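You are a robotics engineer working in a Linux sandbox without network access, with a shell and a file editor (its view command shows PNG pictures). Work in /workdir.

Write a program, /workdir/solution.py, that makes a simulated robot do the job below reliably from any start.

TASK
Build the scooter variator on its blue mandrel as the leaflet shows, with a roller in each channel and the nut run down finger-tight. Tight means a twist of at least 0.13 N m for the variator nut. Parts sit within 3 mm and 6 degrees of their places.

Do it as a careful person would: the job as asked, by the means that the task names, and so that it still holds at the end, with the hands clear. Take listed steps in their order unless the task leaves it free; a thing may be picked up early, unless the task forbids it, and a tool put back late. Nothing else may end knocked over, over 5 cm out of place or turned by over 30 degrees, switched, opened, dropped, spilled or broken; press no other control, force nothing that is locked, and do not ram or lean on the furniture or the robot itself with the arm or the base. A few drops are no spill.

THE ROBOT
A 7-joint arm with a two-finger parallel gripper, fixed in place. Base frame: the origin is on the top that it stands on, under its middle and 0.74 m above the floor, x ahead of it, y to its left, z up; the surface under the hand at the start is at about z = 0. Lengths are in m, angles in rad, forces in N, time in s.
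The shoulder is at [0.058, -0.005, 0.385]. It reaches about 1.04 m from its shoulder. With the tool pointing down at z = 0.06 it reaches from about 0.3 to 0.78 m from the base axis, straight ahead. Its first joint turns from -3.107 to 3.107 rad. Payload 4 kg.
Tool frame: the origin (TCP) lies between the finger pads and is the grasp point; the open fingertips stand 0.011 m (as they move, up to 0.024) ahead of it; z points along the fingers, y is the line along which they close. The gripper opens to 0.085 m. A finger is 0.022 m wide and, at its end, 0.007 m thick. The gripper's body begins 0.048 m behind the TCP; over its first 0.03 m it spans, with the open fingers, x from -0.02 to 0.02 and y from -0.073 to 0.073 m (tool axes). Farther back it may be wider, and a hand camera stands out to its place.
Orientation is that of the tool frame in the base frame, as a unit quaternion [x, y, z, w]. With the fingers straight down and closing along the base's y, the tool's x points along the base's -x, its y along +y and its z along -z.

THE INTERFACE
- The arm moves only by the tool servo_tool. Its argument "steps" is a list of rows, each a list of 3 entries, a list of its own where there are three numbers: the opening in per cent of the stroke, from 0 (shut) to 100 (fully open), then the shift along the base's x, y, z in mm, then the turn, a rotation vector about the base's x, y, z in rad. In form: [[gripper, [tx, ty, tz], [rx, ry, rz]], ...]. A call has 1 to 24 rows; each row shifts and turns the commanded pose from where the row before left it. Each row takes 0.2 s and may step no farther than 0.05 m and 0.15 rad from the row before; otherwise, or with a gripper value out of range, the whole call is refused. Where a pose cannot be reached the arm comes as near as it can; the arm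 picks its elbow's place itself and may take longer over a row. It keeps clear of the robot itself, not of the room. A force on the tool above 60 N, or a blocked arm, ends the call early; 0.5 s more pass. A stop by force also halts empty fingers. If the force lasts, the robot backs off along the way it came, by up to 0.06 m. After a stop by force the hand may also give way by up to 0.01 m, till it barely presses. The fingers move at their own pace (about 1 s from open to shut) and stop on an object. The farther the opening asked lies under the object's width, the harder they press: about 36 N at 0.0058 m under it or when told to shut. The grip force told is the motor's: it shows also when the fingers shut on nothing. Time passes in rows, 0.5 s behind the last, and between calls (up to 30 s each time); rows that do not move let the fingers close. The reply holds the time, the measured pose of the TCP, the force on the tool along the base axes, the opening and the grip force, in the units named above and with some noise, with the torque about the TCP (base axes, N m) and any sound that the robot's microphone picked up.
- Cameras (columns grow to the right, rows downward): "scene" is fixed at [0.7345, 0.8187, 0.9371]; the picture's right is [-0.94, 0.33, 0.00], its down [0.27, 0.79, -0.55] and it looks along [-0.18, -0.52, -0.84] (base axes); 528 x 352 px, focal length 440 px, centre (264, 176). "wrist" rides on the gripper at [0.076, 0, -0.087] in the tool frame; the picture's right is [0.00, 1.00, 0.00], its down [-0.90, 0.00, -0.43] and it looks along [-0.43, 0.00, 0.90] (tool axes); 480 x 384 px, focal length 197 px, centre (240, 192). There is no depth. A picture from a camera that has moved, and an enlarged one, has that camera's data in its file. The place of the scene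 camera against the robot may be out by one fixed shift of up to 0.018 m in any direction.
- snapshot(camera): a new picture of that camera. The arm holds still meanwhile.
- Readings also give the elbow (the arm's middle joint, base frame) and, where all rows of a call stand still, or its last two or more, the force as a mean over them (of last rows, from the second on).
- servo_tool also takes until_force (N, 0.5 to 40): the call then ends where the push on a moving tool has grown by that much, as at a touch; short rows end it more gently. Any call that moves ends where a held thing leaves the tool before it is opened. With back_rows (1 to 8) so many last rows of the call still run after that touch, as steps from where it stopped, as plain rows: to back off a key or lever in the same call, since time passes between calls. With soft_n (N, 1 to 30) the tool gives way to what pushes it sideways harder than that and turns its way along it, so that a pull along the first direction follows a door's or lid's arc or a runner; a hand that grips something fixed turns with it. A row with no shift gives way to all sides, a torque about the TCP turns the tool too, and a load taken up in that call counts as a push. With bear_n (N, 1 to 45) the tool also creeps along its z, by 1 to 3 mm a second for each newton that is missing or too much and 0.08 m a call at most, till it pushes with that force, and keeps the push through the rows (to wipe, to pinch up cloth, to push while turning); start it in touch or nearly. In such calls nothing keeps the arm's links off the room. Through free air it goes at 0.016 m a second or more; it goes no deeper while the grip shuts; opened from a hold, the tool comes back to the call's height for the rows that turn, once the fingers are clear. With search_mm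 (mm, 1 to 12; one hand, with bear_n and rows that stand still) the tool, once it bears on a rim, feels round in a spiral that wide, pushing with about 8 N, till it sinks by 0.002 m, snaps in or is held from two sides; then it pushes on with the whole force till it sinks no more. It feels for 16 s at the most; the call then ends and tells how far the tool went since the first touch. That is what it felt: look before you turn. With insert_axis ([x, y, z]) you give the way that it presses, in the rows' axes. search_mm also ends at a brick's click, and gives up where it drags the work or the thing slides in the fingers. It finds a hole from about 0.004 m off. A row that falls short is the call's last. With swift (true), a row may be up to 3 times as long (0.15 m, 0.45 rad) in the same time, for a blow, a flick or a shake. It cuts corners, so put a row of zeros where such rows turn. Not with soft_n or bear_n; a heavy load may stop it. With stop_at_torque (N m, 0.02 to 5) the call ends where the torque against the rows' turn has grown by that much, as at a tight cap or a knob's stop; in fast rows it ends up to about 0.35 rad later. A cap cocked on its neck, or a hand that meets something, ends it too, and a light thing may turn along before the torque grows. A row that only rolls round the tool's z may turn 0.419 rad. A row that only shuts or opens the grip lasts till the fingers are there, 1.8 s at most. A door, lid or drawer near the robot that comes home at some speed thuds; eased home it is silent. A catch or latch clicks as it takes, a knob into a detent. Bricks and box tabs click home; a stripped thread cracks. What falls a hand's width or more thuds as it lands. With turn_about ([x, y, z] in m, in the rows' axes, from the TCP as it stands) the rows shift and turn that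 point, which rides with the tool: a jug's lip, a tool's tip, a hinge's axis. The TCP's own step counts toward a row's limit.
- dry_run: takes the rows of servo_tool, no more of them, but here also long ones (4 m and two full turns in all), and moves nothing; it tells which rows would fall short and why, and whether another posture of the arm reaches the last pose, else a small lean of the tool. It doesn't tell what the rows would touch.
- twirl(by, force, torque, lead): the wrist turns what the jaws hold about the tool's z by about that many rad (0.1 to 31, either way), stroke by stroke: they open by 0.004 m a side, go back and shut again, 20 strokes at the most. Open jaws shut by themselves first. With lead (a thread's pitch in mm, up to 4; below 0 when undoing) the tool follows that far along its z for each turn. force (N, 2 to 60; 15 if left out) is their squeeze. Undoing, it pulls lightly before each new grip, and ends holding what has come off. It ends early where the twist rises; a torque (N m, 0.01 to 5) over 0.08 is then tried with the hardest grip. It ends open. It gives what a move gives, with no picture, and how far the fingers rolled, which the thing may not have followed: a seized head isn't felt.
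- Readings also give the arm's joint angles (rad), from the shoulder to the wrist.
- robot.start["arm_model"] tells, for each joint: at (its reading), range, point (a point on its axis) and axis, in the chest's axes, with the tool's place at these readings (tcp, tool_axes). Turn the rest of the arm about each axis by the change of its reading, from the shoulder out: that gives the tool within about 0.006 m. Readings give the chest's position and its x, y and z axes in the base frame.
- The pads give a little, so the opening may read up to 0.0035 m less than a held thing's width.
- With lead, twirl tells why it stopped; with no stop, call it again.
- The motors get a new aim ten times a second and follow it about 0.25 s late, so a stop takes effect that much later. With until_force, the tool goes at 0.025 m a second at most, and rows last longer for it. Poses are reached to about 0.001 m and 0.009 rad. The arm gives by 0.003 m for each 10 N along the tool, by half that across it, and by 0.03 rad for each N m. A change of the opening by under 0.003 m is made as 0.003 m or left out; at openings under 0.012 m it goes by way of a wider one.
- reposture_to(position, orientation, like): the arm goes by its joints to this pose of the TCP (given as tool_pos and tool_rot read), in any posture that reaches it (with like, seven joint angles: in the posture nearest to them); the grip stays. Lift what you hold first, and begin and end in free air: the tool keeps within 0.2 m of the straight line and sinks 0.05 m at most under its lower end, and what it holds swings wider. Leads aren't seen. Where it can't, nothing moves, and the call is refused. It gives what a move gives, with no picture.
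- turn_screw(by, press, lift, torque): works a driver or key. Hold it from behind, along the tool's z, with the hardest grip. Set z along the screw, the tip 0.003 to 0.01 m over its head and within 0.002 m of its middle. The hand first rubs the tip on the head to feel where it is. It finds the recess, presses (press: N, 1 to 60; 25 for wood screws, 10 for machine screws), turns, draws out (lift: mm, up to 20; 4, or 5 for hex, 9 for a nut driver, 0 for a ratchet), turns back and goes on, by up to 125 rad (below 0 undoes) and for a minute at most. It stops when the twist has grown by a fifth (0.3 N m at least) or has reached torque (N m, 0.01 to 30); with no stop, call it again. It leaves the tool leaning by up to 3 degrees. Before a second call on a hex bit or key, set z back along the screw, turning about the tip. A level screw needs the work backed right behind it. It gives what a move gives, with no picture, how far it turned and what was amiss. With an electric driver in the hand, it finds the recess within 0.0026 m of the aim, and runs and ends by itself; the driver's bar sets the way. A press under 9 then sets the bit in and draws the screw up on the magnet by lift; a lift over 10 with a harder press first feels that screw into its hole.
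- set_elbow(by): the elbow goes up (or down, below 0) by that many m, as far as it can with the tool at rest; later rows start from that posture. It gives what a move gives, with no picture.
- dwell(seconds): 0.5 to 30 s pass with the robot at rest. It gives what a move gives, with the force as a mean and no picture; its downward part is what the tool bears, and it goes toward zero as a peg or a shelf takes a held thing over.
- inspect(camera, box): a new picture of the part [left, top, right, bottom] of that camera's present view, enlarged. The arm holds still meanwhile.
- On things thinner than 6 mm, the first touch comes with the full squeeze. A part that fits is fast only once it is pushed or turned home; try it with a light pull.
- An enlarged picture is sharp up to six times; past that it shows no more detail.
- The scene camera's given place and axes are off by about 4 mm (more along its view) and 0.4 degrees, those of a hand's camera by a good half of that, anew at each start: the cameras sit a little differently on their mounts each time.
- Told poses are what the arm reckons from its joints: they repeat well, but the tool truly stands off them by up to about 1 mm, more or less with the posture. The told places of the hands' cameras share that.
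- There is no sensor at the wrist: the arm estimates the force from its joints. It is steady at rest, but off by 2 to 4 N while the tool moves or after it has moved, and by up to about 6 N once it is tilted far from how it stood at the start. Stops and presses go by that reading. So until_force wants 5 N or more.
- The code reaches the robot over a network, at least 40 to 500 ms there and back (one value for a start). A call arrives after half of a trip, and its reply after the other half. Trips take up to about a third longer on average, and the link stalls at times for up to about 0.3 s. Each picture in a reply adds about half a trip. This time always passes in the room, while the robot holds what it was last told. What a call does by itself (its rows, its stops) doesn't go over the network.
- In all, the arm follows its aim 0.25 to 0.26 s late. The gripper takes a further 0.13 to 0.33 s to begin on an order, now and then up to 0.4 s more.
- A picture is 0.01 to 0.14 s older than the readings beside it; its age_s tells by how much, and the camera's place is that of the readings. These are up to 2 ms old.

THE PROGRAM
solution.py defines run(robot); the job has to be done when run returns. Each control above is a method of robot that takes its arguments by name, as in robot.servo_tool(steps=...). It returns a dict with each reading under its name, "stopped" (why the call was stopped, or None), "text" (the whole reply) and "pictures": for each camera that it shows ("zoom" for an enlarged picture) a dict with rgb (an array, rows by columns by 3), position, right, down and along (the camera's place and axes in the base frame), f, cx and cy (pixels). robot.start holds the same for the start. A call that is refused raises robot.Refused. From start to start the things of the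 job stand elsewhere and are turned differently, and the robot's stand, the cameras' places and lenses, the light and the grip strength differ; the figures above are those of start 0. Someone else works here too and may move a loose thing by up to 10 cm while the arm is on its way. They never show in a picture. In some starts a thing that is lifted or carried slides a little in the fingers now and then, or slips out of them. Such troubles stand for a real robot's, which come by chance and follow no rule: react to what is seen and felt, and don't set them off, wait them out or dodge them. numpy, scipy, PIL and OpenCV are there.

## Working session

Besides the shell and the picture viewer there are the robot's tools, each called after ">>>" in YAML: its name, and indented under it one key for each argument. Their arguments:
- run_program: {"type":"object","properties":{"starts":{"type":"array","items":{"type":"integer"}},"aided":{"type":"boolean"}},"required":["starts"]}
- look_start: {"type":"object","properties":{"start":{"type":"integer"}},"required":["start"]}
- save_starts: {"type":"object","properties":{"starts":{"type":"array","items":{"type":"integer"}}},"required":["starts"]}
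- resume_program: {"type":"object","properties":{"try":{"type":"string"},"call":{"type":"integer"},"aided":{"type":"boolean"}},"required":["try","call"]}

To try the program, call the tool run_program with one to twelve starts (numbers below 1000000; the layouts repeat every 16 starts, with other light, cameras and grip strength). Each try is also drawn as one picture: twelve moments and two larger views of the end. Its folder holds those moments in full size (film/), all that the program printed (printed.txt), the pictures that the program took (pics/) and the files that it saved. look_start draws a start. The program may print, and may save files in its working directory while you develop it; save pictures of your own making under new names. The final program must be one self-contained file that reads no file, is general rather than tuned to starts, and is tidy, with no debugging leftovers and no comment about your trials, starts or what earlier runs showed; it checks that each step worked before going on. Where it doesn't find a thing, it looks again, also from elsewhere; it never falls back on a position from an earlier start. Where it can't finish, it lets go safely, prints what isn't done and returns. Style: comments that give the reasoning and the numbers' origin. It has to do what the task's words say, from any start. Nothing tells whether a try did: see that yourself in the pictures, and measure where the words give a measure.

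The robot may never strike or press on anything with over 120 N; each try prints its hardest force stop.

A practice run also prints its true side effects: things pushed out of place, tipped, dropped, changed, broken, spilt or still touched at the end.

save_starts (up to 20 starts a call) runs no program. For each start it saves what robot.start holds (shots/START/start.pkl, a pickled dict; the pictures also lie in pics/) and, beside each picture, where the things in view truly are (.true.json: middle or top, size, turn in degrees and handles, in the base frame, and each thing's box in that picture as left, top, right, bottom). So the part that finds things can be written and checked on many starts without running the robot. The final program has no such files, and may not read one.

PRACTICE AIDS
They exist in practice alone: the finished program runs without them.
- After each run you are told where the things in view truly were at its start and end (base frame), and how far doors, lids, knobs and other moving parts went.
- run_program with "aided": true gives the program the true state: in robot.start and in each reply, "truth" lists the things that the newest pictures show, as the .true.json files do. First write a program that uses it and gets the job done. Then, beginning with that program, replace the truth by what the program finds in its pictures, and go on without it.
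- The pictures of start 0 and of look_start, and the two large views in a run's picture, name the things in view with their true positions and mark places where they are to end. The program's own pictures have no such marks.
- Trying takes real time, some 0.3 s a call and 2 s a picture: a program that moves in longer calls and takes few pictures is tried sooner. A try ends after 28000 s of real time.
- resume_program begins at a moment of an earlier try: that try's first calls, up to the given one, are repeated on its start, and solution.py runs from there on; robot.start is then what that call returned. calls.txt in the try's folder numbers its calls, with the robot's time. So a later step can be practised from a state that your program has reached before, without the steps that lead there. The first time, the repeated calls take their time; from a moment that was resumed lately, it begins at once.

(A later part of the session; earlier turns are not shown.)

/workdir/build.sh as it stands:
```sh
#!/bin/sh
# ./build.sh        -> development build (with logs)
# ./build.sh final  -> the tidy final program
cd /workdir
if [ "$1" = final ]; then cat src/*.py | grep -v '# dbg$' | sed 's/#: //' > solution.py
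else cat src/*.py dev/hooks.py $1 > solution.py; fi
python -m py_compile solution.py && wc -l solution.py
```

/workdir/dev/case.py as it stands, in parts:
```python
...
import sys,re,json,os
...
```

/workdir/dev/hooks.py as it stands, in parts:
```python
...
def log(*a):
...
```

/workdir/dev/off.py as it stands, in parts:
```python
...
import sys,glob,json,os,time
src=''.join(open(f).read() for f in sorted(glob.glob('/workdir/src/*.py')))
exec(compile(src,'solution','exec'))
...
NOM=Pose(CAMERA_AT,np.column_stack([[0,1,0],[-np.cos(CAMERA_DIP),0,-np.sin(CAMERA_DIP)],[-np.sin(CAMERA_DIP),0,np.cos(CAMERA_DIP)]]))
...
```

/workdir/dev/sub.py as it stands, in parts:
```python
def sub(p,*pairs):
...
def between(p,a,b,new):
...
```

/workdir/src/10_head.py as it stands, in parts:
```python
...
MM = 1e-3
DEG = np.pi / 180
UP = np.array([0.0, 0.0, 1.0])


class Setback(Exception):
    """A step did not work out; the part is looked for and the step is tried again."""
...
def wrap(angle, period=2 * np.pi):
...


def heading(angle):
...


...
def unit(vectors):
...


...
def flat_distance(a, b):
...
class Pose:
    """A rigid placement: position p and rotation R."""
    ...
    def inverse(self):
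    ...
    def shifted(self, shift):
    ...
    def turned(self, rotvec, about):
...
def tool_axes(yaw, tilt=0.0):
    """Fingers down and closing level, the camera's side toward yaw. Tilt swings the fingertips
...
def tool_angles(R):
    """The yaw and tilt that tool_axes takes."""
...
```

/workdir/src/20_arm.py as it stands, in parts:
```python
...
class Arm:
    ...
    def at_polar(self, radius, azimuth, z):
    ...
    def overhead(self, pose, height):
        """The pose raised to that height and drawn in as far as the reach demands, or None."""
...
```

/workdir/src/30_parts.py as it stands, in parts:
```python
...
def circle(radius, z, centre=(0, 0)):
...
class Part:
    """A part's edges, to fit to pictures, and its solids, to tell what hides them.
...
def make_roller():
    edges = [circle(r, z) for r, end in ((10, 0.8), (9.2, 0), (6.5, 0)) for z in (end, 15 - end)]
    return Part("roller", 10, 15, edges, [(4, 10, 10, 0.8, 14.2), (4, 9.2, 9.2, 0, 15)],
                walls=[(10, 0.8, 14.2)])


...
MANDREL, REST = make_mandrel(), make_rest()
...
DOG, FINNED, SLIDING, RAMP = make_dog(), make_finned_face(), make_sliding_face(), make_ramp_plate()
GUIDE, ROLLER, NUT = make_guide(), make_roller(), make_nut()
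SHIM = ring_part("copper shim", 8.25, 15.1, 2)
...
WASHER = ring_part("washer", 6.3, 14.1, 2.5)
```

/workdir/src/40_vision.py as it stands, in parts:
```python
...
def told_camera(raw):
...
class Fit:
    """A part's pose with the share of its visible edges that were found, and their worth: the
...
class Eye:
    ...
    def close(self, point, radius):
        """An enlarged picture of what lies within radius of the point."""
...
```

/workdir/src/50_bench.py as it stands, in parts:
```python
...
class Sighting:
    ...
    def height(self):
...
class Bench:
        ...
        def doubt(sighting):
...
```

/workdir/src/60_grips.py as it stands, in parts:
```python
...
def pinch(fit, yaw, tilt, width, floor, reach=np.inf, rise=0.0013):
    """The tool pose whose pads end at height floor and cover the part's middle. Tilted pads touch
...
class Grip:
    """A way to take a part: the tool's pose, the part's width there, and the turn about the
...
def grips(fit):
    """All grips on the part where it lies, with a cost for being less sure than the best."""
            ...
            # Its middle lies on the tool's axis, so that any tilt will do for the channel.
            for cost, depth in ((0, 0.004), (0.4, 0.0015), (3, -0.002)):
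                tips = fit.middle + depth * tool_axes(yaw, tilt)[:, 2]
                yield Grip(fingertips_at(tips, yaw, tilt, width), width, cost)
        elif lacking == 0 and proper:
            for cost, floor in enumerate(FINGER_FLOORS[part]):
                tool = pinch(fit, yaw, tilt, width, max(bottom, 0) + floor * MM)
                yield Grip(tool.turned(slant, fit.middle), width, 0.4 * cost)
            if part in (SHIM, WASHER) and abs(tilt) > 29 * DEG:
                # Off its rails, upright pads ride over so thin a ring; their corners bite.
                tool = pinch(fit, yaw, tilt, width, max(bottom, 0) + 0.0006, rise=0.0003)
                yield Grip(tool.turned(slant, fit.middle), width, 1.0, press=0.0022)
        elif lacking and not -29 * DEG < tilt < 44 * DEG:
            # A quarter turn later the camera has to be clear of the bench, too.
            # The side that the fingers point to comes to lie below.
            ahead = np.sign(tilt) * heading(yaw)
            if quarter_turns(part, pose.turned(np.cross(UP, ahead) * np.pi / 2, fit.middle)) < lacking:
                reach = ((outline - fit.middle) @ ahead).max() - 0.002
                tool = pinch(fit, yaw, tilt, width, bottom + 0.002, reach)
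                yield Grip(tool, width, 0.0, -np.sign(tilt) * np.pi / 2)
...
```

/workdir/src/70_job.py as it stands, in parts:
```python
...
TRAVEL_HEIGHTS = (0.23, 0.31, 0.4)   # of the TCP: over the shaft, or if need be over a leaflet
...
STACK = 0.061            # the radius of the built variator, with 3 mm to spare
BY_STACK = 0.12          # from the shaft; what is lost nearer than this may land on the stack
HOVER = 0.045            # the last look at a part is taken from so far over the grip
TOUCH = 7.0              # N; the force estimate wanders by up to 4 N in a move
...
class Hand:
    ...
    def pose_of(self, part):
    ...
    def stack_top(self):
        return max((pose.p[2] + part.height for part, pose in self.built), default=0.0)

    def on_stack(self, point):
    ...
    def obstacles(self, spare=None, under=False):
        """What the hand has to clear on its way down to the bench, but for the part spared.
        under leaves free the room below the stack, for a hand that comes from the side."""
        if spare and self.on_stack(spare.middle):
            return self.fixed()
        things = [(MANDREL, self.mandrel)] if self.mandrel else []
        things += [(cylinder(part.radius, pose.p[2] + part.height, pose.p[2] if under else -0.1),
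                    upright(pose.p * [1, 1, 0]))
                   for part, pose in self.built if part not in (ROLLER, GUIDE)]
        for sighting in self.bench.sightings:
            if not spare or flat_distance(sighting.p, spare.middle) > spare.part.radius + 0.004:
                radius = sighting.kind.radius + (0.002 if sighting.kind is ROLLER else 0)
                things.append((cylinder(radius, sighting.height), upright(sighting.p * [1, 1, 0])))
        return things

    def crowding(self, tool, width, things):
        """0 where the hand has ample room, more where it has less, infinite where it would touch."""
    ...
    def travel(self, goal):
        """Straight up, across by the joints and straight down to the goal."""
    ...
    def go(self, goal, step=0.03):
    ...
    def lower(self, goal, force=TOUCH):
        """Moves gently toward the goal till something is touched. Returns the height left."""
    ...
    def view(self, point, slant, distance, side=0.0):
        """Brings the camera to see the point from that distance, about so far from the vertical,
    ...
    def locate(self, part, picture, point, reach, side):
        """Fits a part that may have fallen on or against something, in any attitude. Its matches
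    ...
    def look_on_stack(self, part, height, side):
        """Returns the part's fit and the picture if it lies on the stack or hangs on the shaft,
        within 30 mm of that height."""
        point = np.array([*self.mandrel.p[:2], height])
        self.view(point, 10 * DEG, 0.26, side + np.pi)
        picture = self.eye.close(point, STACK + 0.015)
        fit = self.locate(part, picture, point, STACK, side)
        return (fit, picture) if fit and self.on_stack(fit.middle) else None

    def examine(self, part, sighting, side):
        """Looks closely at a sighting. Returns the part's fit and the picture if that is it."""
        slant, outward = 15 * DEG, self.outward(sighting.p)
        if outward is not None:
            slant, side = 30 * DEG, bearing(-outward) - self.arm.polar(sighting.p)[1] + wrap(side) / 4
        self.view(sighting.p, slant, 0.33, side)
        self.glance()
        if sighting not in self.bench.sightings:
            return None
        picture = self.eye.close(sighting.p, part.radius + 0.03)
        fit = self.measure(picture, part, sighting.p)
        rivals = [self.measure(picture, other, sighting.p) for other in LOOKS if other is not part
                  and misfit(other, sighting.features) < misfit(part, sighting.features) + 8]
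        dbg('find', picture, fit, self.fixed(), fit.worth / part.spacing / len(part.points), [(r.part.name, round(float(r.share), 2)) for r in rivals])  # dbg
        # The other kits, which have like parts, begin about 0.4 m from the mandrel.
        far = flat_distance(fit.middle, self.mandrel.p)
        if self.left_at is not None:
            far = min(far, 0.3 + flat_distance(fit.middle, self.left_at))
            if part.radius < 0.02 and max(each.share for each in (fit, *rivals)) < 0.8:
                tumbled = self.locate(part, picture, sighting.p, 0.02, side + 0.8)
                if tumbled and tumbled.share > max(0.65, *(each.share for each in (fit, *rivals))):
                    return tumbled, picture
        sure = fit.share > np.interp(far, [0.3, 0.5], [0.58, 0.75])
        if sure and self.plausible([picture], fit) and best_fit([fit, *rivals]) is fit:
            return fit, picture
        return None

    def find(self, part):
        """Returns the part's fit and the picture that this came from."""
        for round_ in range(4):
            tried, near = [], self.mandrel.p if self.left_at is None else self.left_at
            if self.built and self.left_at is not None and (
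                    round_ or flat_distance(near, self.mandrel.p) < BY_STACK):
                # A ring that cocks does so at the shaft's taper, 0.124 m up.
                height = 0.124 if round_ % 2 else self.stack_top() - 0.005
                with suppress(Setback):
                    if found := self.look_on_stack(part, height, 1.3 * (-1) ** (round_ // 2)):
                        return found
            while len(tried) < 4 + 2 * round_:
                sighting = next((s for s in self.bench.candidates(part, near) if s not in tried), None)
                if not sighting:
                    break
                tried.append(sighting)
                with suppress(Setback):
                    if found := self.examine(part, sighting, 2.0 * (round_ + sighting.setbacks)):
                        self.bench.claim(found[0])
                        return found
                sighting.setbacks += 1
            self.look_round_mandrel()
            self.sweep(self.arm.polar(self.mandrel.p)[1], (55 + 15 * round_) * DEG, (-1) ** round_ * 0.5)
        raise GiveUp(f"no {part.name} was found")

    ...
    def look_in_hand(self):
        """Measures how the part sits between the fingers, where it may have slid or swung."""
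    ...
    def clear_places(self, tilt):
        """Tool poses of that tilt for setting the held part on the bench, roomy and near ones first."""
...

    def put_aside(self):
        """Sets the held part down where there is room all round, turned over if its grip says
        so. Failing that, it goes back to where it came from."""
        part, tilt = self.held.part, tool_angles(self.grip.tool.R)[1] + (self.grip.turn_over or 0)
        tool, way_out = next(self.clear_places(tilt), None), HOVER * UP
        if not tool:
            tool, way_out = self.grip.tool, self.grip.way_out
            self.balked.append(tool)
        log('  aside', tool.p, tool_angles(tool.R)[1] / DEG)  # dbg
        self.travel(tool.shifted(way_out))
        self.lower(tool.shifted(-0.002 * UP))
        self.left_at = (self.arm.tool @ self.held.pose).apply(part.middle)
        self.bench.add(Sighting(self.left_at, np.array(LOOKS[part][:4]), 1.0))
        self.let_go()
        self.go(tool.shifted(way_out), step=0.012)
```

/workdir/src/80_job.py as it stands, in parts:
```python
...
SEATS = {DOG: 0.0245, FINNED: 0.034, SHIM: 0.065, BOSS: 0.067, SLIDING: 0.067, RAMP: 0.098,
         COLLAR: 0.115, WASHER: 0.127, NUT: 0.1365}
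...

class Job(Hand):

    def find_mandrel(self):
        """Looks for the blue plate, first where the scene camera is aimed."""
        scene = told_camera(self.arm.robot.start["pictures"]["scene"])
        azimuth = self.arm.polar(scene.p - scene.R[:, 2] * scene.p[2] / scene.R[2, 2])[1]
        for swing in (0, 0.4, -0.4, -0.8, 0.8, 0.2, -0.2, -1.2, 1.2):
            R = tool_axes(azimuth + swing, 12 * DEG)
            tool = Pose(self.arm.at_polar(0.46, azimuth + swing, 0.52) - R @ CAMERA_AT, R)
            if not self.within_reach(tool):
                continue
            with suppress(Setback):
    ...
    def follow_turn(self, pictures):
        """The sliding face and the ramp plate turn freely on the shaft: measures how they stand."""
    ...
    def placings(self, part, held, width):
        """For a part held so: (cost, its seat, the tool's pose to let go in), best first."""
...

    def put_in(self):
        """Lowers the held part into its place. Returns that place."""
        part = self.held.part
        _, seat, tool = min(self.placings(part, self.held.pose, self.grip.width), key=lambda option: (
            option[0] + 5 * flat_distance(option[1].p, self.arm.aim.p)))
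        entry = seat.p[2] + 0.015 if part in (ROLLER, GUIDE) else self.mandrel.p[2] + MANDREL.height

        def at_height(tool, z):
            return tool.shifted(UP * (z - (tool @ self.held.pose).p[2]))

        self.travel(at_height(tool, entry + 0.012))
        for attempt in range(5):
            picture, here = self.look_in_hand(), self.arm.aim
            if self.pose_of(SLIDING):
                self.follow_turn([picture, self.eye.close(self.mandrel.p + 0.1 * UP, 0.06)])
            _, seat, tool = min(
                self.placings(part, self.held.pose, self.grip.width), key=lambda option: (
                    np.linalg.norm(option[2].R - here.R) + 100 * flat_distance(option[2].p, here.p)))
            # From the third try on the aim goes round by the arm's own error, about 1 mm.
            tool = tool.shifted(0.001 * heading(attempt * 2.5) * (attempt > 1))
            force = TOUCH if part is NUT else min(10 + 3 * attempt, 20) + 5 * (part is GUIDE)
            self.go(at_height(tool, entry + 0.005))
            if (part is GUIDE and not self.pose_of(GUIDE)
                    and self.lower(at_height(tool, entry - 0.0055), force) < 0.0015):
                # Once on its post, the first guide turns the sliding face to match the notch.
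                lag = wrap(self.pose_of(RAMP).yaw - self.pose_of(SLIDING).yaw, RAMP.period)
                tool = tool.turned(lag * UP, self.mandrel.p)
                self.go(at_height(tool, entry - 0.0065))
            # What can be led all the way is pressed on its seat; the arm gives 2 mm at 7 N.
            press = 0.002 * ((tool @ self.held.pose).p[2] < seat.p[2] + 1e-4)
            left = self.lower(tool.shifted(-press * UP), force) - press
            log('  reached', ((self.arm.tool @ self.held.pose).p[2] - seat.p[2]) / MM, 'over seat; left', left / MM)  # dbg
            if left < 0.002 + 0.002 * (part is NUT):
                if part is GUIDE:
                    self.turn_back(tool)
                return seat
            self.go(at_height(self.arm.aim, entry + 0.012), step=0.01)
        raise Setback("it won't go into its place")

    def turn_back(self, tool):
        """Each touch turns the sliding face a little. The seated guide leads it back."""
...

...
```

```bash
cd /workdir/dev && cat > ed.py <<'E'
from sub import *
sub('30_parts.py',
("""    edges = [circle(r, z) for r, end in ((10, 0.8), (9.2, 0), (6.5, 0)) for z in (end, 15 - end)]
    return Part("roller", 10, 15, edges, [(4, 10, 10, 0.8, 14.2), (4, 9.2, 9.2, 0, 15)],
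                walls=[(10, 0.8, 14.2)])""",
"""    edges = [circle(r, z) for r, end in ((10, 0.8), (9.2, 0), (6.5, 0), (3.9, 0))
             for z in (end, 15 - end)]
    return Part("roller", 10, 15, edges, [(3.9, 10, 10, 0.8, 14.2), (3.9, 9.2, 9.2, 0, 15)],
                walls=[(10, 0.8, 14.2)])"""))
sub('60_grips.py',
("""            if part in (SHIM, WASHER) and abs(tilt) > 29 * DEG:
                # Off its rails, upright pads ride over so thin a ring; their corners bite.
                tool = pinch(fit, yaw, tilt, width, max(bottom, 0) + 0.0006, rise=0.0003)
                yield Grip(tool.turned(slant, fit.middle), width, 1.0, press=0.0022)""",
"""            if part in (SHIM, WASHER):
                # Off its rails, upright pads mostly ride over so thin a ring; their corners bite.
                tool = pinch(fit, yaw, tilt, width, max(bottom, 0) + 0.0006, rise=0.0003)
                cost = np.interp(abs(tilt) / DEG, [0, 25, 30], [12, 6, 1])
                yield Grip(tool.turned(slant, fit.middle), width, cost, press=0.0022)"""))
sub('70_job.py',
("part.height for part, pose in self.built), default=0.0)","part.height for part, pose in self.built), default=0.024)"),
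("""        \"\"\"Returns the part's fit and the picture if it lies on the stack or hangs on the shaft,
        within 30 mm of that height.\"\"\"
        point = np.array([*self.mandrel.p[:2], height])
        self.view(point, 10 * DEG, 0.26, side + np.pi)
        picture = self.eye.close(point, STACK + 0.015)
        fit = self.locate(part, picture, point, STACK, side)
        return (fit, picture) if fit and self.on_stack(fit.middle) else None
""",
"""        \"\"\"Returns the part's fit and the picture if it lies on the stack or the plate, or hangs
        on the shaft, within 30 mm of that height.\"\"\"
        point = np.array([*self.mandrel.p[:2], height])
        reach = STACK if self.pose_of(FINNED) else 0.08      # to the plate's corners
        self.view(point, 10 * DEG, 0.26, side + np.pi)
        picture = self.eye.close(point, reach + 0.015)
        fit = self.locate(part, picture, point, reach, side)
        # Beside the stack lie other parts too, so a fit there has to be beyond doubt.
        return (fit, picture) if fit and (self.on_stack(fit.middle) or fit.share > 0.75) else None
"""),
("if part.radius < 0.02 and max(each","if part.radius < 0.03 and max(each"),
("""            if self.built and self.left_at is not None and (
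                    round_ or flat_distance(near, self.mandrel.p) < BY_STACK):""",
"""            if self.left_at is not None and (round_ or flat_distance(near, self.mandrel.p) < BY_STACK):"""),
("""    def put_aside(self):
        \"\"\"Sets the held part down where there is room all round, turned over if its grip says
        so. Failing that, it goes back to where it came from.\"\"\"
        part, tilt = self.held.part, tool_angles(self.grip.tool.R)[1] + (self.grip.turn_over or 0)
        tool, way_out = next(self.clear_places(tilt), None), HOVER * UP
        if not tool:
            tool, way_out = self.grip.tool, self.grip.way_out
            self.balked.append(tool)
""",
"""    def handy(self, tool):
        \"\"\"Whether the held part, let go of in that pose, could be taken in a proper grip.\"\"\"
        things = self.obstacles()
        return any(grip.turn_over != 0 and self.crowding(grip.tool, grip.opening, things) < 2
                   and self.arm.overhead(grip.tool, TRAVEL_HEIGHTS[0])
                   for grip in grips(Fit(self.held.part, tool @ self.held.pose)))

    def put_aside(self):
        \"\"\"Sets the held part down where there is room all round, turned over if its grip says
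        so. Failing that, it goes back to where it came from.\"\"\"
        part, tilt = self.held.part, tool_angles(self.grip.tool.R)[1] + (self.grip.turn_over or 0)
        places, spare = itertools.tee(itertools.islice(self.clear_places(tilt), 24))
        tool, way_out = next(filter(self.handy, places), None) or next(spare, None), HOVER * UP
        if not tool:
            tool, way_out = self.grip.tool, self.grip.way_out
            self.balked.append(tool)
"""))
between('80_job.py',"    def put_in(self):","    def turn_back(",'''    def put_in(self):
        """Lowers the held part into its place. Returns that place."""
        part, on_shaft = self.held.part, self.held.part in SEATS
        _, seat, tool = min(self.placings(part, self.held.pose, self.grip.width), key=lambda option: (
            option[0] + 5 * flat_distance(option[1].p, self.arm.aim.p)))
        entry = self.mandrel.p[2] + MANDREL.height if on_shaft else seat.p[2] + 0.015
        nudge = self.bias * on_shaft

        def at_height(tool, z):
            return tool.shifted(UP * (z - (tool @ self.held.pose).p[2]))

        self.travel(at_height(tool, entry + 0.012))
        for attempt in range(5):
            picture, here = self.look_in_hand(), self.arm.aim
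            if self.pose_of(SLIDING):
                self.follow_turn([picture, self.eye.close(self.mandrel.p + 0.1 * UP, 0.06)])
            _, seat, placing = min(
                self.placings(part, self.held.pose, self.grip.width), key=lambda option: (
                    np.linalg.norm(option[2].R - here.R) + 100 * flat_distance(option[2].p, here.p)))
            # A ring that has missed the shaft was tipped up on the side where the shaft is. With
            # no such hint, the aim goes round from the third try on. The arm errs by about 1 mm.
            lean, grope = (self.arm.tool @ self.held.pose).R[:, 2] * LEVEL, 0.0
            if attempt and on_shaft and np.linalg.norm(lean) > 2 * DEG:
                nudge = nudge - 0.0008 * unit(lean)
            elif attempt > 1:
                grope = 0.001 * heading(attempt * 2.5)
            tool = placing.shifted(nudge + grope)
            force = TOUCH if part is NUT else min(10 + 3 * attempt, 20) + 5 * (part is GUIDE)
            self.go(at_height(tool, entry + 0.005))
            if (part is GUIDE and not self.pose_of(GUIDE)
                    and self.lower(at_height(tool, entry - 0.0055), force) < 0.0015):
                # Once on its post, the first guide turns the sliding face to match the notch.
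                lag = wrap(self.pose_of(RAMP).yaw - self.pose_of(SLIDING).yaw, RAMP.period)
                tool = tool.turned(lag * UP, self.mandrel.p)
                self.go(at_height(tool, entry - 0.0065))
            # What can be led all the way is pressed on its seat; the arm gives 2 mm at 7 N.
            press = 0.002 * ((tool @ self.held.pose).p[2] < seat.p[2] + 1e-4)
            left = self.lower(tool.shifted(-press * UP), force) - press
            log('  reached', ((self.arm.tool @ self.held.pose).p[2] - seat.p[2]) / MM, 'over seat; left', left / MM)  # dbg
            if left < 0.002 + 0.002 * (part is NUT):
                if part is GUIDE:
                    self.turn_back(tool)
                elif on_shaft:
                    self.learn_bias(part, tool.p - placing.p, self.arm.tool.p - tool.p)
                return seat
            self.go(at_height(self.arm.aim, entry + 0.012), step=0.01)
        raise Setback("it won't go into its place")

    def learn_bias(self, part, nudge, pull):
        """A bore has 0.3 mm of play, so the shaft pulls the hand to where it truly stands. Not
        all of the pull is taken over, since the arm also misses by 0.3 mm in free air."""
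        self.bias = (nudge + 0.7 * pull) * LEVEL
        if part is RAMP:         # from now on the aim goes by the stack as it is seen
            self.bias -= (self.pose_of(SLIDING).p - self.mandrel.p) * LEVEL
        log('  bias', self.bias / MM)  # dbg

''')
sub('80_job.py',("""class Job(Hand):

""","""class Job(Hand):
    \"\"\"The steps of the leaflet.\"\"\"

    def __init__(self, robot):
        super().__init__(robot)
        self.bias = np.zeros(3)      # from where the shaft is seen to where it is felt

"""))
sub('10_head.py',("UP = np.array([0.0, 0.0, 1.0])\n","UP = np.array([0.0, 0.0, 1.0])\nLEVEL = np.array([1.0, 1.0, 0.0])      # as a factor, leaves a vector's level part\n"))
import glob
for f in glob.glob('/workdir/src/*.py'):
    s=open(f).read(); open(f,'w').write(s.replace('* [1, 1, 0]','* LEVEL'))
E
python ed.py && cd .. && grep -n 'self.rests' dev/hooks.py; ./build.sh; python dev/case.py 032_start112 '^== starter dog 1' 2;  python dev/case.py 032_start113 '^== starter dog 1' 1; python dev/case.py 032_start115 '^== slide guide 2' 1;  python dev/case.py 032_start121 '^== copper shim 3' 1; python dev/case.py 032_start121 '^== starter dog 0' 5; python dev/case.py 032_start125 '^== starter dog 0' 5
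```

```text
2275 solution.py
032_start112 call 129 t 173.7
032_start113 call 145 t 211.2
032_start115 call 762 t 1438.4
032_start121 call 424 t 761.4
032_start121 call 86 t 112.2
032_start125 call 133 t 178.9
```

>>> resume_program:
  try: "032_start112"
  call: 129

```text
start 112: the program ran to its end; ended at 395 s after 112 calls; force stops 0; side effects: none; picture: runs/033_start112/film.png
truly, at the start (base frame, m): starter dog middle [0.549, 0.43, 0.005], turned 6.0 degrees; finned drive face middle [0.691, 0.47, 0.016], turned -67.0 degrees; copper shim middle [0.485, 0.352, 0.015], turned -113.0 degrees; long drive boss middle [0.618, 0.337, 0.018], turned -94.0 degrees; sliding face middle [0.899, 0.315, 0.021], turned 23.0 degrees; roller weight middle [0.617, 0.098, 0.01], turned -27.0 degrees; roller weight middle [0.72, 0.305, 0.01], turned 83.0 degrees; roller weight middle [0.764, 0.339, 0.01], turned 96.0 degrees; roller weight middle [0.624, 0.019, 0.01], turned -147.0 degrees; roller weight middle [0.745, 0.23, 0.01], turned -134.0 degrees; roller weight middle [0.513, -0.123, 0.01], turned 90.0 degrees; ramp plate middle [0.511, 0.063, 0.009], turned 105.0 degrees; slide guide middle [0.382, 0.269, 0.008], turned 77.0 degrees; slide guide middle [0.682, 0.138, 0.008], turned -115.0 degrees; slide guide middle [0.421, 0.365, 0.008], turned -161.0 degrees; spacer collar middle [0.482, -0.086, 0.006], turned -89.0 degrees
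truly, at the end (base frame, m): finned drive face middle [0.633, 0.216, 0.05], turned -80.0 degrees; copper shim middle [0.485, 0.352, 0.015], turned -113.0 degrees; long drive boss middle [0.618, 0.337, 0.018], turned -94.0 degrees; sliding face middle [0.899, 0.315, 0.021], turned 23.0 degrees; roller weight middle [0.617, 0.098, 0.01], turned -27.0 degrees; roller weight middle [0.72, 0.305, 0.01], turned 83.0 degrees; roller weight middle [0.764, 0.339, 0.01], turned 96.0 degrees; roller weight middle [0.624, 0.019, 0.01], turned -147.0 degrees; roller weight middle [0.745, 0.23, 0.01], turned -134.0 degrees; roller weight middle [0.513, -0.123, 0.01], turned 90.0 degrees; ramp plate middle [0.511, 0.063, 0.009], turned 105.0 degrees; slide guide middle [0.382, 0.269, 0.008], turned 77.0 degrees; slide guide middle [0.682, 0.138, 0.008], turned -115.0 degrees; slide guide middle [0.421, 0.365, 0.008], turned -161.0 degrees; spacer collar middle [0.482, -0.086, 0.006], turned -89.0 degrees; steel washer middle [0.462, 0.296, 0.015], turned -113.0 degrees
finned drive face: it slipped out
finned drive face: it isn't where it was
The variator is built and its nut is tight.
```

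>>> resume_program:
  try: "032_start121"
  call: 86

```text
start 121: the program ran to its end; ended at 460 s after 170 calls; force stops 0; side effects: none; picture: runs/034_start121/film.png
truly, at the start (base frame, m): starter dog middle [0.633, 0.453, 0.005], turned 58.0 degrees; finned drive face middle [0.763, 0.407, 0.016], turned 61.0 degrees; copper shim middle [0.478, 0.187, 0.015], turned -136.0 degrees; long drive boss middle [0.749, 0.21, 0.018], turned 152.0 degrees; sliding face middle [0.872, 0.283, 0.021], turned 109.0 degrees; roller weight middle [0.681, 0.052, 0.017], turned 152.0 degrees; roller weight middle [0.521, 0.39, 0.01], turned -2.0 degrees; roller weight middle [0.568, 0.306, 0.01], turned 167.0 degrees; roller weight middle [0.612, 0.344, 0.01], turned 89.0 degrees; roller weight middle [0.617, 0.009, 0.01], turned 165.0 degrees; roller weight middle [0.393, 0.042, 0.01], turned -132.0 degrees; ramp plate middle [0.53, 0.074, 0.009], turned 119.0 degrees; slide guide middle [0.519, 0.318, 0.008], turned 79.0 degrees; slide guide middle [0.753, 0.056, 0.008], turned -89.0 degrees; slide guide middle [0.403, 0.328, 0.008], turned -169.0 degrees; spacer collar middle [0.636, 0.112, 0.006], turned 113.0 degrees
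truly, at the end (base frame, m): finned drive face middle [0.633, 0.216, 0.05], turned 58.0 degrees; long drive boss middle [0.633, 0.216, 0.085], turned 166.0 degrees; sliding face middle [0.633, 0.216, 0.088], turned 105.0 degrees; roller weight middle [0.681, 0.052, 0.017], turned 152.0 degrees; roller weight middle [0.521, 0.39, 0.01], turned -2.0 degrees; roller weight middle [0.568, 0.306, 0.01], turned 167.0 degrees; roller weight middle [0.612, 0.344, 0.01], turned 89.0 degrees; roller weight middle [0.617, 0.009, 0.01], turned 165.0 degrees; roller weight middle [0.393, 0.042, 0.01], turned -132.0 degrees; ramp plate middle [0.53, 0.074, 0.009], turned 119.0 degrees; slide guide middle [0.519, 0.318, 0.008], turned 79.0 degrees; slide guide middle [0.753, 0.056, 0.008], turned -89.0 degrees; slide guide middle [0.403, 0.328, 0.008], turned -169.0 degrees; spacer collar middle [0.636, 0.112, 0.006], turned 113.0 degrees; steel washer middle [0.435, 0.145, 0.015], turned -135.0 degrees; variator nut middle [0.511, -0.049, 0.007], turned 155.0 degrees
The variator is built and its nut is tight.
```

```bash
cd /workdir; for r in 033_start112 034_start121; do grep -v '^  go' runs/$r/log.txt | grep -v REFUSED | grep -E '^==|_hand_|lower|reached|bias|grip cost|SETBACK|locate|_find_' | sed 's/stopped in row \(.*\): the force on the tool changed by as much a\?/STOP\1/' | cut -c1-120; done
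```

```text
== starter dog 0 t 174
  d501_locate_starter 0.846 at [591.8 202.7 17.7] True 175
  d502_locate_starter 0.846 at [591.8 202.7 17.7] True 175
  grip cost 1.36 yaw/tilt -13.6 25.1 open 0.0574 turn None r 0.568
  lower  miss [-0.10 0.11 -0.23] [-2.9, -0.9, 1.7]
  d504_hand_starter 0.829 at [632.9 214.8 164.0] [0.76 0.27 0.34] [12.3 0.69 -27.0] 
  lower  miss [0.18 0.22 0.08] [-3.2, -1.3, 1.3]
  reached 34.1 over seat; left 0.0818
  bias [0.13 0.16 0.0]
== finned drive face 0 t 250
  d506_find_finned 0.994 at [690.6 470.3 15.8] 0.911 [('sliding face', 0.3)]
  grip cost 0.431 yaw/tilt -5.67 15 open 0.0422 turn None r 0.786
  lower  miss [-0.00 0.08 -0.36] [-2.0, 0.2, 0.5]
SETBACK it slipped out at [689.8 469.2 92.1]
== finned drive face 1 t 289
  d508_find_finned 0.992 at [690.2 475.8 16.0] 0.907 [('sliding face', 0.28)]
  grip cost 0.431 yaw/tilt -8.28 15 open 0.0422 turn None r 0.789
SETBACK it isn't where it was at [689.6 475.5 92.7]
== finned drive face 2 t 318
  d510_find_finned 0.0675 at [686.7 455.2 15.5] -0.451 [('sliding face', 0.06)]
  d511_find_finned 0.992 at [722.4 428.7 15.9] 0.908 [('sliding face', 0.29)]
  grip cost 0.43 yaw/tilt -3.34 15 open 0.0422 turn None r 0.789
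  lower  miss [0.12 0.41 -0.18] [-4.1, -0.8, 1.9]
  d513_hand_finned 0.946 at [633.1 216.0 175.3] [0.88 -0.06 0.43] [0.39 0.64 -0.73] 
  lower  miss [0.36 0.14 -0.39] [-2.2, 1.5, -1.7]
  reached 21.6 over seat; left -0.386
  bias [0.38 0.26 -0.0]
== starter dog 0 t 112
  d501_find_starter 0.899 at [634.2 453.4 5.6] 0.608 []
  grip cost 0.548 yaw/tilt 0.351 5 open 0.0574 turn None r 0.73
  lower  miss [0.07 0.12 0.23] [1.0, 0.5, -2.2]
  d503_hand_starter 0.818 at [633.6 215.2 163.6] [-0.92 0.23 -0.14] [-0.27 0.68 3.4] 
  lower  miss [-0.45 -0.38 -0.46] [-2.1, 0.4, 0.7]
  reached 55.5 over seat; left -0.458
  bias [-0.32 -0.26 -0.0]
== finned drive face 0 t 164
  d505_find_finned 0.992 at [763.5 407.5 15.7] 0.907 [('sliding face', 0.35)]
  grip cost 0.605 yaw/tilt 0.71 20 open 0.0422 turn None r 0.812
  lower  miss [-0.25 -0.06 -0.08] [1.1, 2.2, 0.4]
  d507_hand_finned 0.949 at [633.4 216.3 174.0] [-1.2 0.24 -0.25] [-0.04 0.18 -0.05] 
  lower STOP11 miss [-0.52 -0.07 58.6] [0.9, -0.1, -3.2]
  reached 78.6 over seat; left 58.6
  d508_hand_finned 0.962 at [633.6 216.2 175.0] [-0.58 0.03 -0.33] [-0.20 -1.9 0.24] 
  lower STOP11 miss [-0.17 -0.08 60.5] [-0.6, 0.7, -3.9]
  reached 78.5 over seat; left 60.5
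  d509_hand_finned 0.967 at [633.8 216.5 174.8] [-0.43 0.01 -0.54] [-0.00 -1.7 -0.27] 
  lower  miss [-0.13 -0.08 -0.19] [-0.2, -0.1, -1.8]
  reached 17.8 over seat; left -0.186
  bias [-1.1 -0.63 -0.0]
== copper shim 0 t 246
  d511_find_copper 0.992 at [478.7 187.4 14.9] 0.786 [('nut', 0.46)]
  grip cost 0.833 yaw/tilt 19.3 0 open 0.0422 turn None r 0.459
  lower  miss [-0.08 -0.19 -0.57] [0.6, 1.1, -1.0]
  d514_hand_copper 0.943 at [633.8 215.6 160.3] [-0.89 0.27 -0.59] [-0.07 -0.05 -1.0] 
  lower  miss [-0.60 -0.26 -0.60] [0.9, 0.9, -0.2]
  reached 19.4 over seat; left -0.601
  bias [-1.6 -0.81 -0.0]
== drive boss 0 t 301
  d516_find_drive 0.878 at [749.7 210.0 17.6] 0.521 [('washer', 0.46)]
  grip cost 0.00103 yaw/tilt -9.12 0 open 0.036 turn None r 0.721
  lower  miss [-0.34 -0.17 0.49] [0.8, -0.9, -1.0]
  d518_hand_drive 0.907 at [633.3 215.8 176.8] [-1.3 0.26 -0.33] [-0.11 -0.15 0.33] 
  lower  miss [0.28 0.21 2.1] [0.2, -1.1, 1.0]
  reached 0.118 over seat; left 0.114
  bias [-1.4 -0.66 0.0]
== sliding face 0 t 355
  d520_find_sliding 0.967 at [872.9 283.7 21.2] 0.896 [('finned drive face', 0.81)]
  grip cost 1 yaw/tilt -0.573 30 open 0.0482 turn None r 0.857
  lower  miss [-0.23 -0.10 0.18] [-1.1, 1.6, 0.6]
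  d522_hand_sliding 0.975 at [633.5 216.0 179.6] [-1.4 0.25 -0.53] [-0.02 -0.03 0.14] 
  lower  miss [0.02 0.27 1.5] [-0.5, 1.1, -0.3]
  reached -0.48 over seat; left -0.487
  bias [-1.4 -0.47 -0.0]
```

```bash
cd /workdir/dev && cat > t_z.py <<'E'
from off import *
import zlib,re
R=[]
for d in sorted(glob.glob('/workdir/runs/0[123][0129]_*')):
    f=d+'/state_00.bin'
    if not os.path.exists(f) or int(d[14:17])<19 or int(d[14:17]) in (22,29,30,31): continue
    st=pickle.loads(zlib.decompress(open(f,'rb').read())); T=Pose(*st['told']); M=Pose(*st['mount'])
    sh=[];new=False
    for l in open(d+'/log.txt'):
        if 'closed' in l: new=True
        if '_hand_' in l and new and 'FAILED' not in l and 'SLID' not in l and 'roller' not in l and 'slide ' not in l:
            sh.append(np.array(l.split('[')[2].split(']')[0].split(),float)); new=False
    if len(sh)<3: continue
    s=np.median(sh,0); e=(NOM.inverse()@T)
    calls=[l.split() for l in open(d+'/calls.txt') if l[0].isdigit()]
    dt=np.median([float(b[1])-float(a[1]) for a,b in zip(calls,calls[1:]) if 'dry_run' in b[2]])
    row=[*s,*(T.p/MM),*(Rotation.from_matrix(T.R@NOM.R.T).as_rotvec()/MM),*(M.p/MM),*(Rotation.from_matrix(M.R).as_rotvec()/MM),dt,st['raw']['f']]
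    R.append(row); print('%-13s'%d[14:],s.round(2),(T.p/MM).round(2),np.round(row[6:9],1),round(dt,2),st['raw']['f'])
R=np.array(R); print(np.corrcoef(R.T)[:3].round(2))
E
python t_z.py; head -5 ../runs/032_start121/calls.txt | cut -c1-150
```

```text
019_start0    [ 0.92 -0.2   0.23] [ 76.1  -0.2 -86.8] [ 0.5  3.1 -1.6] nan 196.7
019_start10   [ 0.02 -0.12 -0.21] [ 75.7  -0.1 -86.7] [ 0.3 -0.4  1.5] nan 196.7
019_start12   [ 0.34  0.03 -0.63] [ 75.8  -0.2 -87.1] [-1.   0.4 -0.7] nan 196.7
019_start13   [ 0.23 -0.25  0.09] [ 75.8   -0.23 -86.9 ] [1.1 1.8 1.6] nan 196.7
019_start15   [-0.2   0.32  0.05] [ 75.8   0.1 -86.8] [-0.5  0.3  2.3] nan 196.7
019_start2    [ 0.54 -0.76  0.04] [ 75.9   -0.73 -86.7 ] [ 0.   0.4 -2.5] nan 196.7
019_start3    [ 0.22  0.5  -0.18] [ 75.8   0.4 -86.9] [-1.8  1.2  1.1] nan 196.7
019_start4    [-0.25 -0.3   0.5 ] [ 75.5   -0.23 -86.6 ] [ 1.6  0.4 -0.6] nan 196.7
019_start5    [ 0.99 -0.18  0.11] [ 75.8  -0.2 -86.2] [0.1 2.8 0.7] nan 196.7
019_start7    [ 0.01 -0.37 -0.28] [ 75.5  -0.3 -87. ] [-0.9  0.2  0.4] nan 196.7
019_start8    [-0.24  0.36 -0.04] [ 75.8   0.2 -86.7] [-0.1  0.  -0.9] nan 196.7
020_start10   [-0.16 -0.11 -0.18] [ 75.7  -0.1 -86.7] [ 0.3 -0.4  1.5] nan 196.7
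020_start12   [ 0.08 -0.14 -0.48] [ 75.8  -0.2 -87.1] [-1.   0.4 -0.7] nan 196.7
020_start13   [ 0.08 -0.34  0.13] [ 75.8   -0.23 -86.9 ] [1.1 1.8 1.6] nan 196.7
020_start14   [ 0.04 -0.38 -0.27] [ 75.58  -0.4  -86.85] [ 1.  -0.1  0.2] nan 196.7
020_start17   [-0.23  0.09  0.28] [ 75.57   0.   -86.65] [-0.3  0.2 -0.3] nan 196.7
020_start22   [ 0.2  -0.53  0.25] [ 75.33  -0.38 -86.85] [0.1 3.6 0.2] nan 196.7
020_start23   [-0.09  0.35 -0.3 ] [ 75.8   0.2 -87. ] [-1.5  0.8  0.2] nan 196.7
020_start27   [ 0.56  0.08 -0.35] [ 76.07  -0.15 -86.95] [-1.2  0.5  0.4] nan 196.7
020_start3    [ 0.26  0.42 -0.46] [ 75.8   0.4 -86.9] [-1.8  1.2  1.1] nan 196.7
020_start31   [ 0.34  0.21 -0.05] [ 76.     0.23 -87.  ] [0.5 0.9 0.1] nan 196.7
020_start4    [-0.14 -0.37  0.38] [ 75.5   -0.23 -86.6 ] [ 1.6  0.4 -0.6] nan 196.7
020_start9    [-0.21  0.09 -0.05] [ 75.63   0.32 -86.95] [ 2.1  2.7 -1. ] nan 196.7
021_start100  [-0.2  -0.63  0.16] [ 75.4  -0.3 -86.7] [2.  0.4 0.3] nan 196.7
021_start103  [ 0.86 -0.26 -0.37] [ 76.1   -0.18 -87.  ] [ 1.4  1.7 -0.2] nan 196.7
021_start106  [-0.61 -0.12  0.28] [ 75.6   0.  -86.8] [0.1 0.1 0.3] nan 196.7
021_start108  [-0.49 -0.16 -0.26] [ 75.33   0.1  -86.95] [1.  0.6 0. ] nan 196.7
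021_start111  [-0.31  0.14  0.13] [ 75.6   0.1 -86.8] [0.5 1.4 0.2] nan 196.7
021_start96   [ 0.39 -0.08 -0.33] [ 76.   0. -87.] [ 0.6 -0.2  1.1] nan 196.7
021_start97   [0.06 0.   0.06] [ 75.7   -0.05 -86.8 ] [-0.2  2.8 -0.8] nan 196.7
032_start115  [-0.3   0.23 -0.12] [ 75.6   0.2 -86.8] [-0.7  0.9  0.9] nan 196.7
032_start116  [ 0.21  0.37 -0.09] [ 76.1    0.25 -86.8 ] [-0.2 -0.1  0.7] nan 196.7
032_start117  [-0.15 -0.3  -0.32] [ 76.6  -0.2 -86.6] [ 0.4 -0.  -1. ] nan 196.7
032_start118  [-0.14  0.27 -0.58] [ 75.87   0.45 -87.15] [ 1.6 -0.7  0.3] nan 196.7
032_start119  [ 0.34  0.04 -0.06] [ 75.9  -0.2 -86.7] [-0.9 -0.   1. ] nan 196.7
032_start121  [-1.    0.26 -0.34] [ 75.2   0.2 -87. ] [-0.9 -0.1  0.5] nan 196.7
032_start122  [ 0.17  0.18 -0.3 ] [ 75.8    0.17 -87.  ] [ 1.1 -0.4 -0.1] nan 196.7
032_start124  [ 0.22 -0.46 -0.31] [ 76.    -0.47 -86.9 ] [-0.6 -2.1 -0. ] nan 196.7
032_start125  [-0.24  0.11 -0.2 ] [ 75.8   0.2 -86.9] [-2.3  1.3  1.1] nan 196.7
[[ 1.   -0.2  -0.08  0.56 -0.35  0.1  -0.03  0.33 -0.14 -0.04 -0.21 -0.08  0.07  0.01  0.1    nan -0.  ]
 [-0.2   1.   -0.31  0.1   0.9  -0.27 -0.43 -0.06  0.32  0.16  0.22 -0.18 -0.19 -0.04 -0.2    nan  0.  ]
 [-0.08 -0.31  1.   -0.31 -0.26  0.63  0.36  0.39 -0.1  -0.01 -0.06  0.06 -0.07 -0.2  -0.04   nan  0.  ]]
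1 0.1 s dry_run
2 8.3 s reposture_to
3 8.5 s inspect
4 9.4 s dry_run
5 13.4 s reposture_to
numpy/_core/fromnumeric.py:3860: RuntimeWarning: Mean of empty slice.
  return _methods._mean(a, axis=axis, dtype=dtype,
numpy/_core/_methods.py:144: RuntimeWarning: invalid value encountered in scalar divide
  ret = ret.dtype.type(ret / rcount)
```

```bash
cd /workdir; cat > dev/e8.py <<'E'

def run(robot):
    job = Job(robot); A = job.arm
    def rel(raw, tool):
        t = tool.inverse() @ told_camera(raw); return np.r_[t.p / MM, Rotation.from_matrix(t.R @ job.eye.told.R.T).as_rotvec() / MM]
    log('start', ' '.join('%.2f' % v for v in job.eye.told.p / MM))
    for az, r, yaw, tilt in ((0.3, 0.5, 0, 0), (0.3, 0.7, 0, 0.3), (0.8, 0.55, 1.5, 0), (0.5, 0.45, -1.0, 0.2)):
        goal = Pose(A.at_polar(r, az, 0.16), tool_axes(az + yaw, tilt))
        job.travel(goal); before = A.tool
        for k in range(3):
            reply = robot.inspect(camera='wrist', box=[200, 160, 280, 224])
            raw = reply['pictures']['zoom']
            if 'tool_pos' in reply: A.reading = reply
            log('tool_pos' in reply, reply.get('time'), raw.get('age_s'), 'rel', ' '.join('%.2f' % v for v in rel(raw, A.tool)), '| moved', ' '.join('%.2f' % v for v in (A.tool.p - before.p) / MM), '| cam', ' '.join('%.2f' % v for v in np.array(raw['position']) / MM))
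E
./build.sh dev/e8.py
```

```text
2289 solution.py
```

>>> run_program:
  starts: [121,0]

```text
start 121: the program ran to its end; ended at 38 s after 23 calls; force stops 0; side effects: none; picture: runs/035_start121/film.png
truly, at the start (base frame, m): starter dog middle [0.633, 0.453, 0.005], turned 58.0 degrees; finned drive face middle [0.763, 0.407, 0.016], turned 61.0 degrees; copper shim middle [0.478, 0.187, 0.015], turned -136.0 degrees; long drive boss middle [0.749, 0.21, 0.018], turned 152.0 degrees; sliding face middle [0.872, 0.283, 0.021], turned 109.0 degrees; roller weight middle [0.681, 0.052, 0.017], turned 152.0 degrees; roller weight middle [0.521, 0.39, 0.01], turned -2.0 degrees; roller weight middle [0.568, 0.306, 0.01], turned 167.0 degrees; roller weight middle [0.612, 0.344, 0.01], turned 89.0 degrees; roller weight middle [0.617, 0.009, 0.01], turned 165.0 degrees; roller weight middle [0.393, 0.042, 0.01], turned -132.0 degrees; ramp plate middle [0.53, 0.074, 0.009], turned 119.0 degrees; slide guide middle [0.519, 0.318, 0.008], turned 79.0 degrees; slide guide middle [0.753, 0.056, 0.008], turned -89.0 degrees; slide guide middle [0.403, 0.328, 0.008], turned -169.0 degrees; spacer collar middle [0.636, 0.112, 0.006], turned 113.0 degrees
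truly, at the end (base frame, m): starter dog middle [0.633, 0.453, 0.005], turned 58.0 degrees; finned drive face middle [0.763, 0.407, 0.016], turned 61.0 degrees; copper shim middle [0.478, 0.187, 0.015], turned -136.0 degrees; long drive boss middle [0.749, 0.21, 0.018], turned 152.0 degrees; sliding face middle [0.872, 0.283, 0.021], turned 109.0 degrees; roller weight middle [0.681, 0.052, 0.017], turned 152.0 degrees; roller weight middle [0.521, 0.39, 0.01], turned -2.0 degrees; roller weight middle [0.568, 0.306, 0.01], turned 167.0 degrees; roller weight middle [0.612, 0.344, 0.01], turned 89.0 degrees; roller weight middle [0.617, 0.009, 0.01], turned 165.0 degrees; roller weight middle [0.393, 0.042, 0.01], turned -132.0 degrees; ramp plate middle [0.53, 0.074, 0.009], turned 119.0 degrees; slide guide middle [0.519, 0.318, 0.008], turned 79.0 degrees; slide guide middle [0.753, 0.056, 0.008], turned -89.0 degrees; slide guide middle [0.403, 0.328, 0.008], turned -169.0 degrees; spacer collar middle [0.636, 0.112, 0.006], turned 113.0 degrees

start 0: the program ran to its end; ended at 39 s after 23 calls; force stops 0; side effects: none; picture: runs/035_start0/film.png
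truly, at the start (base frame, m): starter dog middle [0.549, 0.43, 0.005], turned 6.0 degrees; finned drive face middle [0.691, 0.47, 0.016], turned -67.0 degrees; copper shim middle [0.485, 0.352, 0.015], turned -113.0 degrees; long drive boss middle [0.618, 0.337, 0.018], turned -94.0 degrees; sliding face middle [0.899, 0.315, 0.021], turned 23.0 degrees; roller weight middle [0.617, 0.098, 0.01], turned -27.0 degrees; roller weight middle [0.719, 0.305, 0.01], turned 83.0 degrees; roller weight middle [0.764, 0.339, 0.01], turned 96.0 degrees; roller weight middle [0.624, 0.019, 0.01], turned -147.0 degrees; roller weight middle [0.745, 0.23, 0.01], turned -134.0 degrees; roller weight middle [0.513, -0.122, 0.01], turned 90.0 degrees; ramp plate middle [0.511, 0.063, 0.009], turned 105.0 degrees; slide guide middle [0.381, 0.269, 0.008], turned 77.0 degrees; slide guide middle [0.682, 0.138, 0.008], turned -115.0 degrees; slide guide middle [0.421, 0.365, 0.008], turned -161.0 degrees; spacer collar middle [0.482, -0.086, 0.006], turned -89.0 degrees
truly, at the end (base frame, m): starter dog middle [0.549, 0.43, 0.005], turned 6.0 degrees; finned drive face middle [0.691, 0.47, 0.016], turned -67.0 degrees; copper shim middle [0.485, 0.352, 0.015], turned -113.0 degrees; long drive boss middle [0.618, 0.337, 0.018], turned -94.0 degrees; sliding face middle [0.899, 0.315, 0.021], turned 23.0 degrees; roller weight middle [0.617, 0.098, 0.01], turned -27.0 degrees; roller weight middle [0.719, 0.305, 0.01], turned 83.0 degrees; roller weight middle [0.764, 0.339, 0.01], turned 96.0 degrees; roller weight middle [0.624, 0.019, 0.01], turned -147.0 degrees; roller weight middle [0.745, 0.23, 0.01], turned -134.0 degrees; roller weight middle [0.513, -0.122, 0.01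], turned 90.0 degrees; ramp plate middle [0.511, 0.063, 0.009], turned 105.0 degrees; slide guide middle [0.381, 0.269, 0.008], turned 77.0 degrees; slide guide middle [0.682, 0.138, 0.008], turned -115.0 degrees; slide guide middle [0.421, 0.365, 0.008], turned -161.0 degrees; spacer collar middle [0.482, -0.086, 0.006], turned -89.0 degrees
```

```bash
cd /workdir && grep -v '^  go' runs/035_start121/log.txt; grep -v '^  go' runs/035_start0/log.txt
```

```text
start 75.20 0.20 -87.00
False None 0.104 rel 75.95 0.17 -86.68 0.57 2.37 -0.54 | moved 0.00 0.00 0.00 | cam 610.10 170.00 247.00
False None 0.101 rel 75.92 0.27 -86.88 0.61 2.91 -0.40 | moved 0.00 0.00 0.00 | cam 610.10 169.90 247.20
False None 0.088 rel 75.92 0.26 -87.08 0.64 3.15 -0.42 | moved 0.00 0.00 0.00 | cam 610.10 169.90 247.40
False None 0.089 rel 75.56 -0.28 -86.54 1.51 1.46 -0.10 | moved 0.00 0.00 0.00 | cam 773.30 220.90 265.10
False None 0.099 rel 75.75 -0.13 -86.58 1.52 1.16 -0.04 | moved 0.00 0.00 0.00 | cam 773.50 220.80 265.20
False None 0.096 rel 75.87 -0.10 -86.65 1.51 1.26 -0.05 | moved 0.00 0.00 0.00 | cam 773.60 220.80 265.30
False None 0.086 rel 75.32 -0.20 -86.26 -0.42 0.75 -0.31 | moved 0.00 0.00 0.00 | cam 393.00 451.10 247.20
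False None 0.1 rel 74.88 -0.32 -85.97 -0.22 0.82 0.11 | moved 0.00 0.00 0.00 | cam 393.20 450.70 246.90
False None 0.09 rel 74.95 -0.39 -85.97 -0.10 0.84 0.07 | moved 0.00 0.00 0.00 | cam 393.10 450.70 246.90
False None 0.103 rel 76.09 -0.14 -86.86 2.96 2.16 -0.46 | moved 0.00 0.00 0.00 | cam 505.00 188.70 260.30
False None 0.104 rel 76.22 -0.19 -87.04 3.59 2.17 -0.32 | moved 0.00 0.00 0.00 | cam 505.10 188.70 260.50
False None 0.104 rel 76.21 -0.28 -87.25 3.84 2.27 -0.30 | moved 0.00 0.00 0.00 | cam 505.10 188.80 260.70
start 76.10 -0.20 -86.80
False None 0.115 rel 75.32 0.20 -87.23 1.27 -3.53 1.49 | moved 0.00 0.00 0.00 | cam 609.70 170.00 246.90
False None 0.115 rel 75.23 0.17 -87.43 1.36 -3.17 1.53 | moved 0.00 0.00 0.00 | cam 609.60 170.00 247.10
False None 0.104 rel 75.32 0.20 -87.53 1.29 -3.02 1.53 | moved 0.00 0.00 0.00 | cam 609.70 170.00 247.20
False None 0.12 rel 75.19 0.04 -87.46 1.46 -3.28 1.32 | moved 0.00 0.00 0.00 | cam 773.20 220.50 265.30
False None 0.11 rel 75.30 -0.06 -87.73 1.45 -3.09 1.26 | moved 0.00 0.00 0.00 | cam 773.20 220.60 265.60
False None 0.099 rel 75.39 -0.03 -87.71 1.51 -2.97 1.19 | moved 0.00 0.00 0.00 | cam 773.30 220.60 265.60
False None 0.103 rel 75.94 -0.52 -87.14 2.19 -0.21 1.49 | moved 0.00 0.00 0.00 | cam 392.10 450.90 246.80
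False None 0.106 rel 76.00 -0.59 -87.34 1.90 -0.18 1.43 | moved 0.00 0.00 0.00 | cam 392.00 450.90 247.00
False None 0.092 rel 75.94 -0.52 -87.44 1.82 -0.15 1.42 | moved 0.00 0.00 0.00 | cam 392.10 450.90 247.10
False None 0.12 rel 75.15 0.39 -86.82 -0.41 -3.57 -0.31 | moved 0.00 0.00 0.00 | cam 504.60 188.60 260.20
False None 0.109 rel 75.18 0.48 -86.71 -0.31 -3.58 -0.13 | moved 0.00 0.00 0.00 | cam 504.60 188.50 260.10
False None 0.119 rel 75.22 0.35 -86.70 -0.25 -3.59 0.01 | moved 0.00 0.00 0.00 | cam 504.70 188.60 260.10
```

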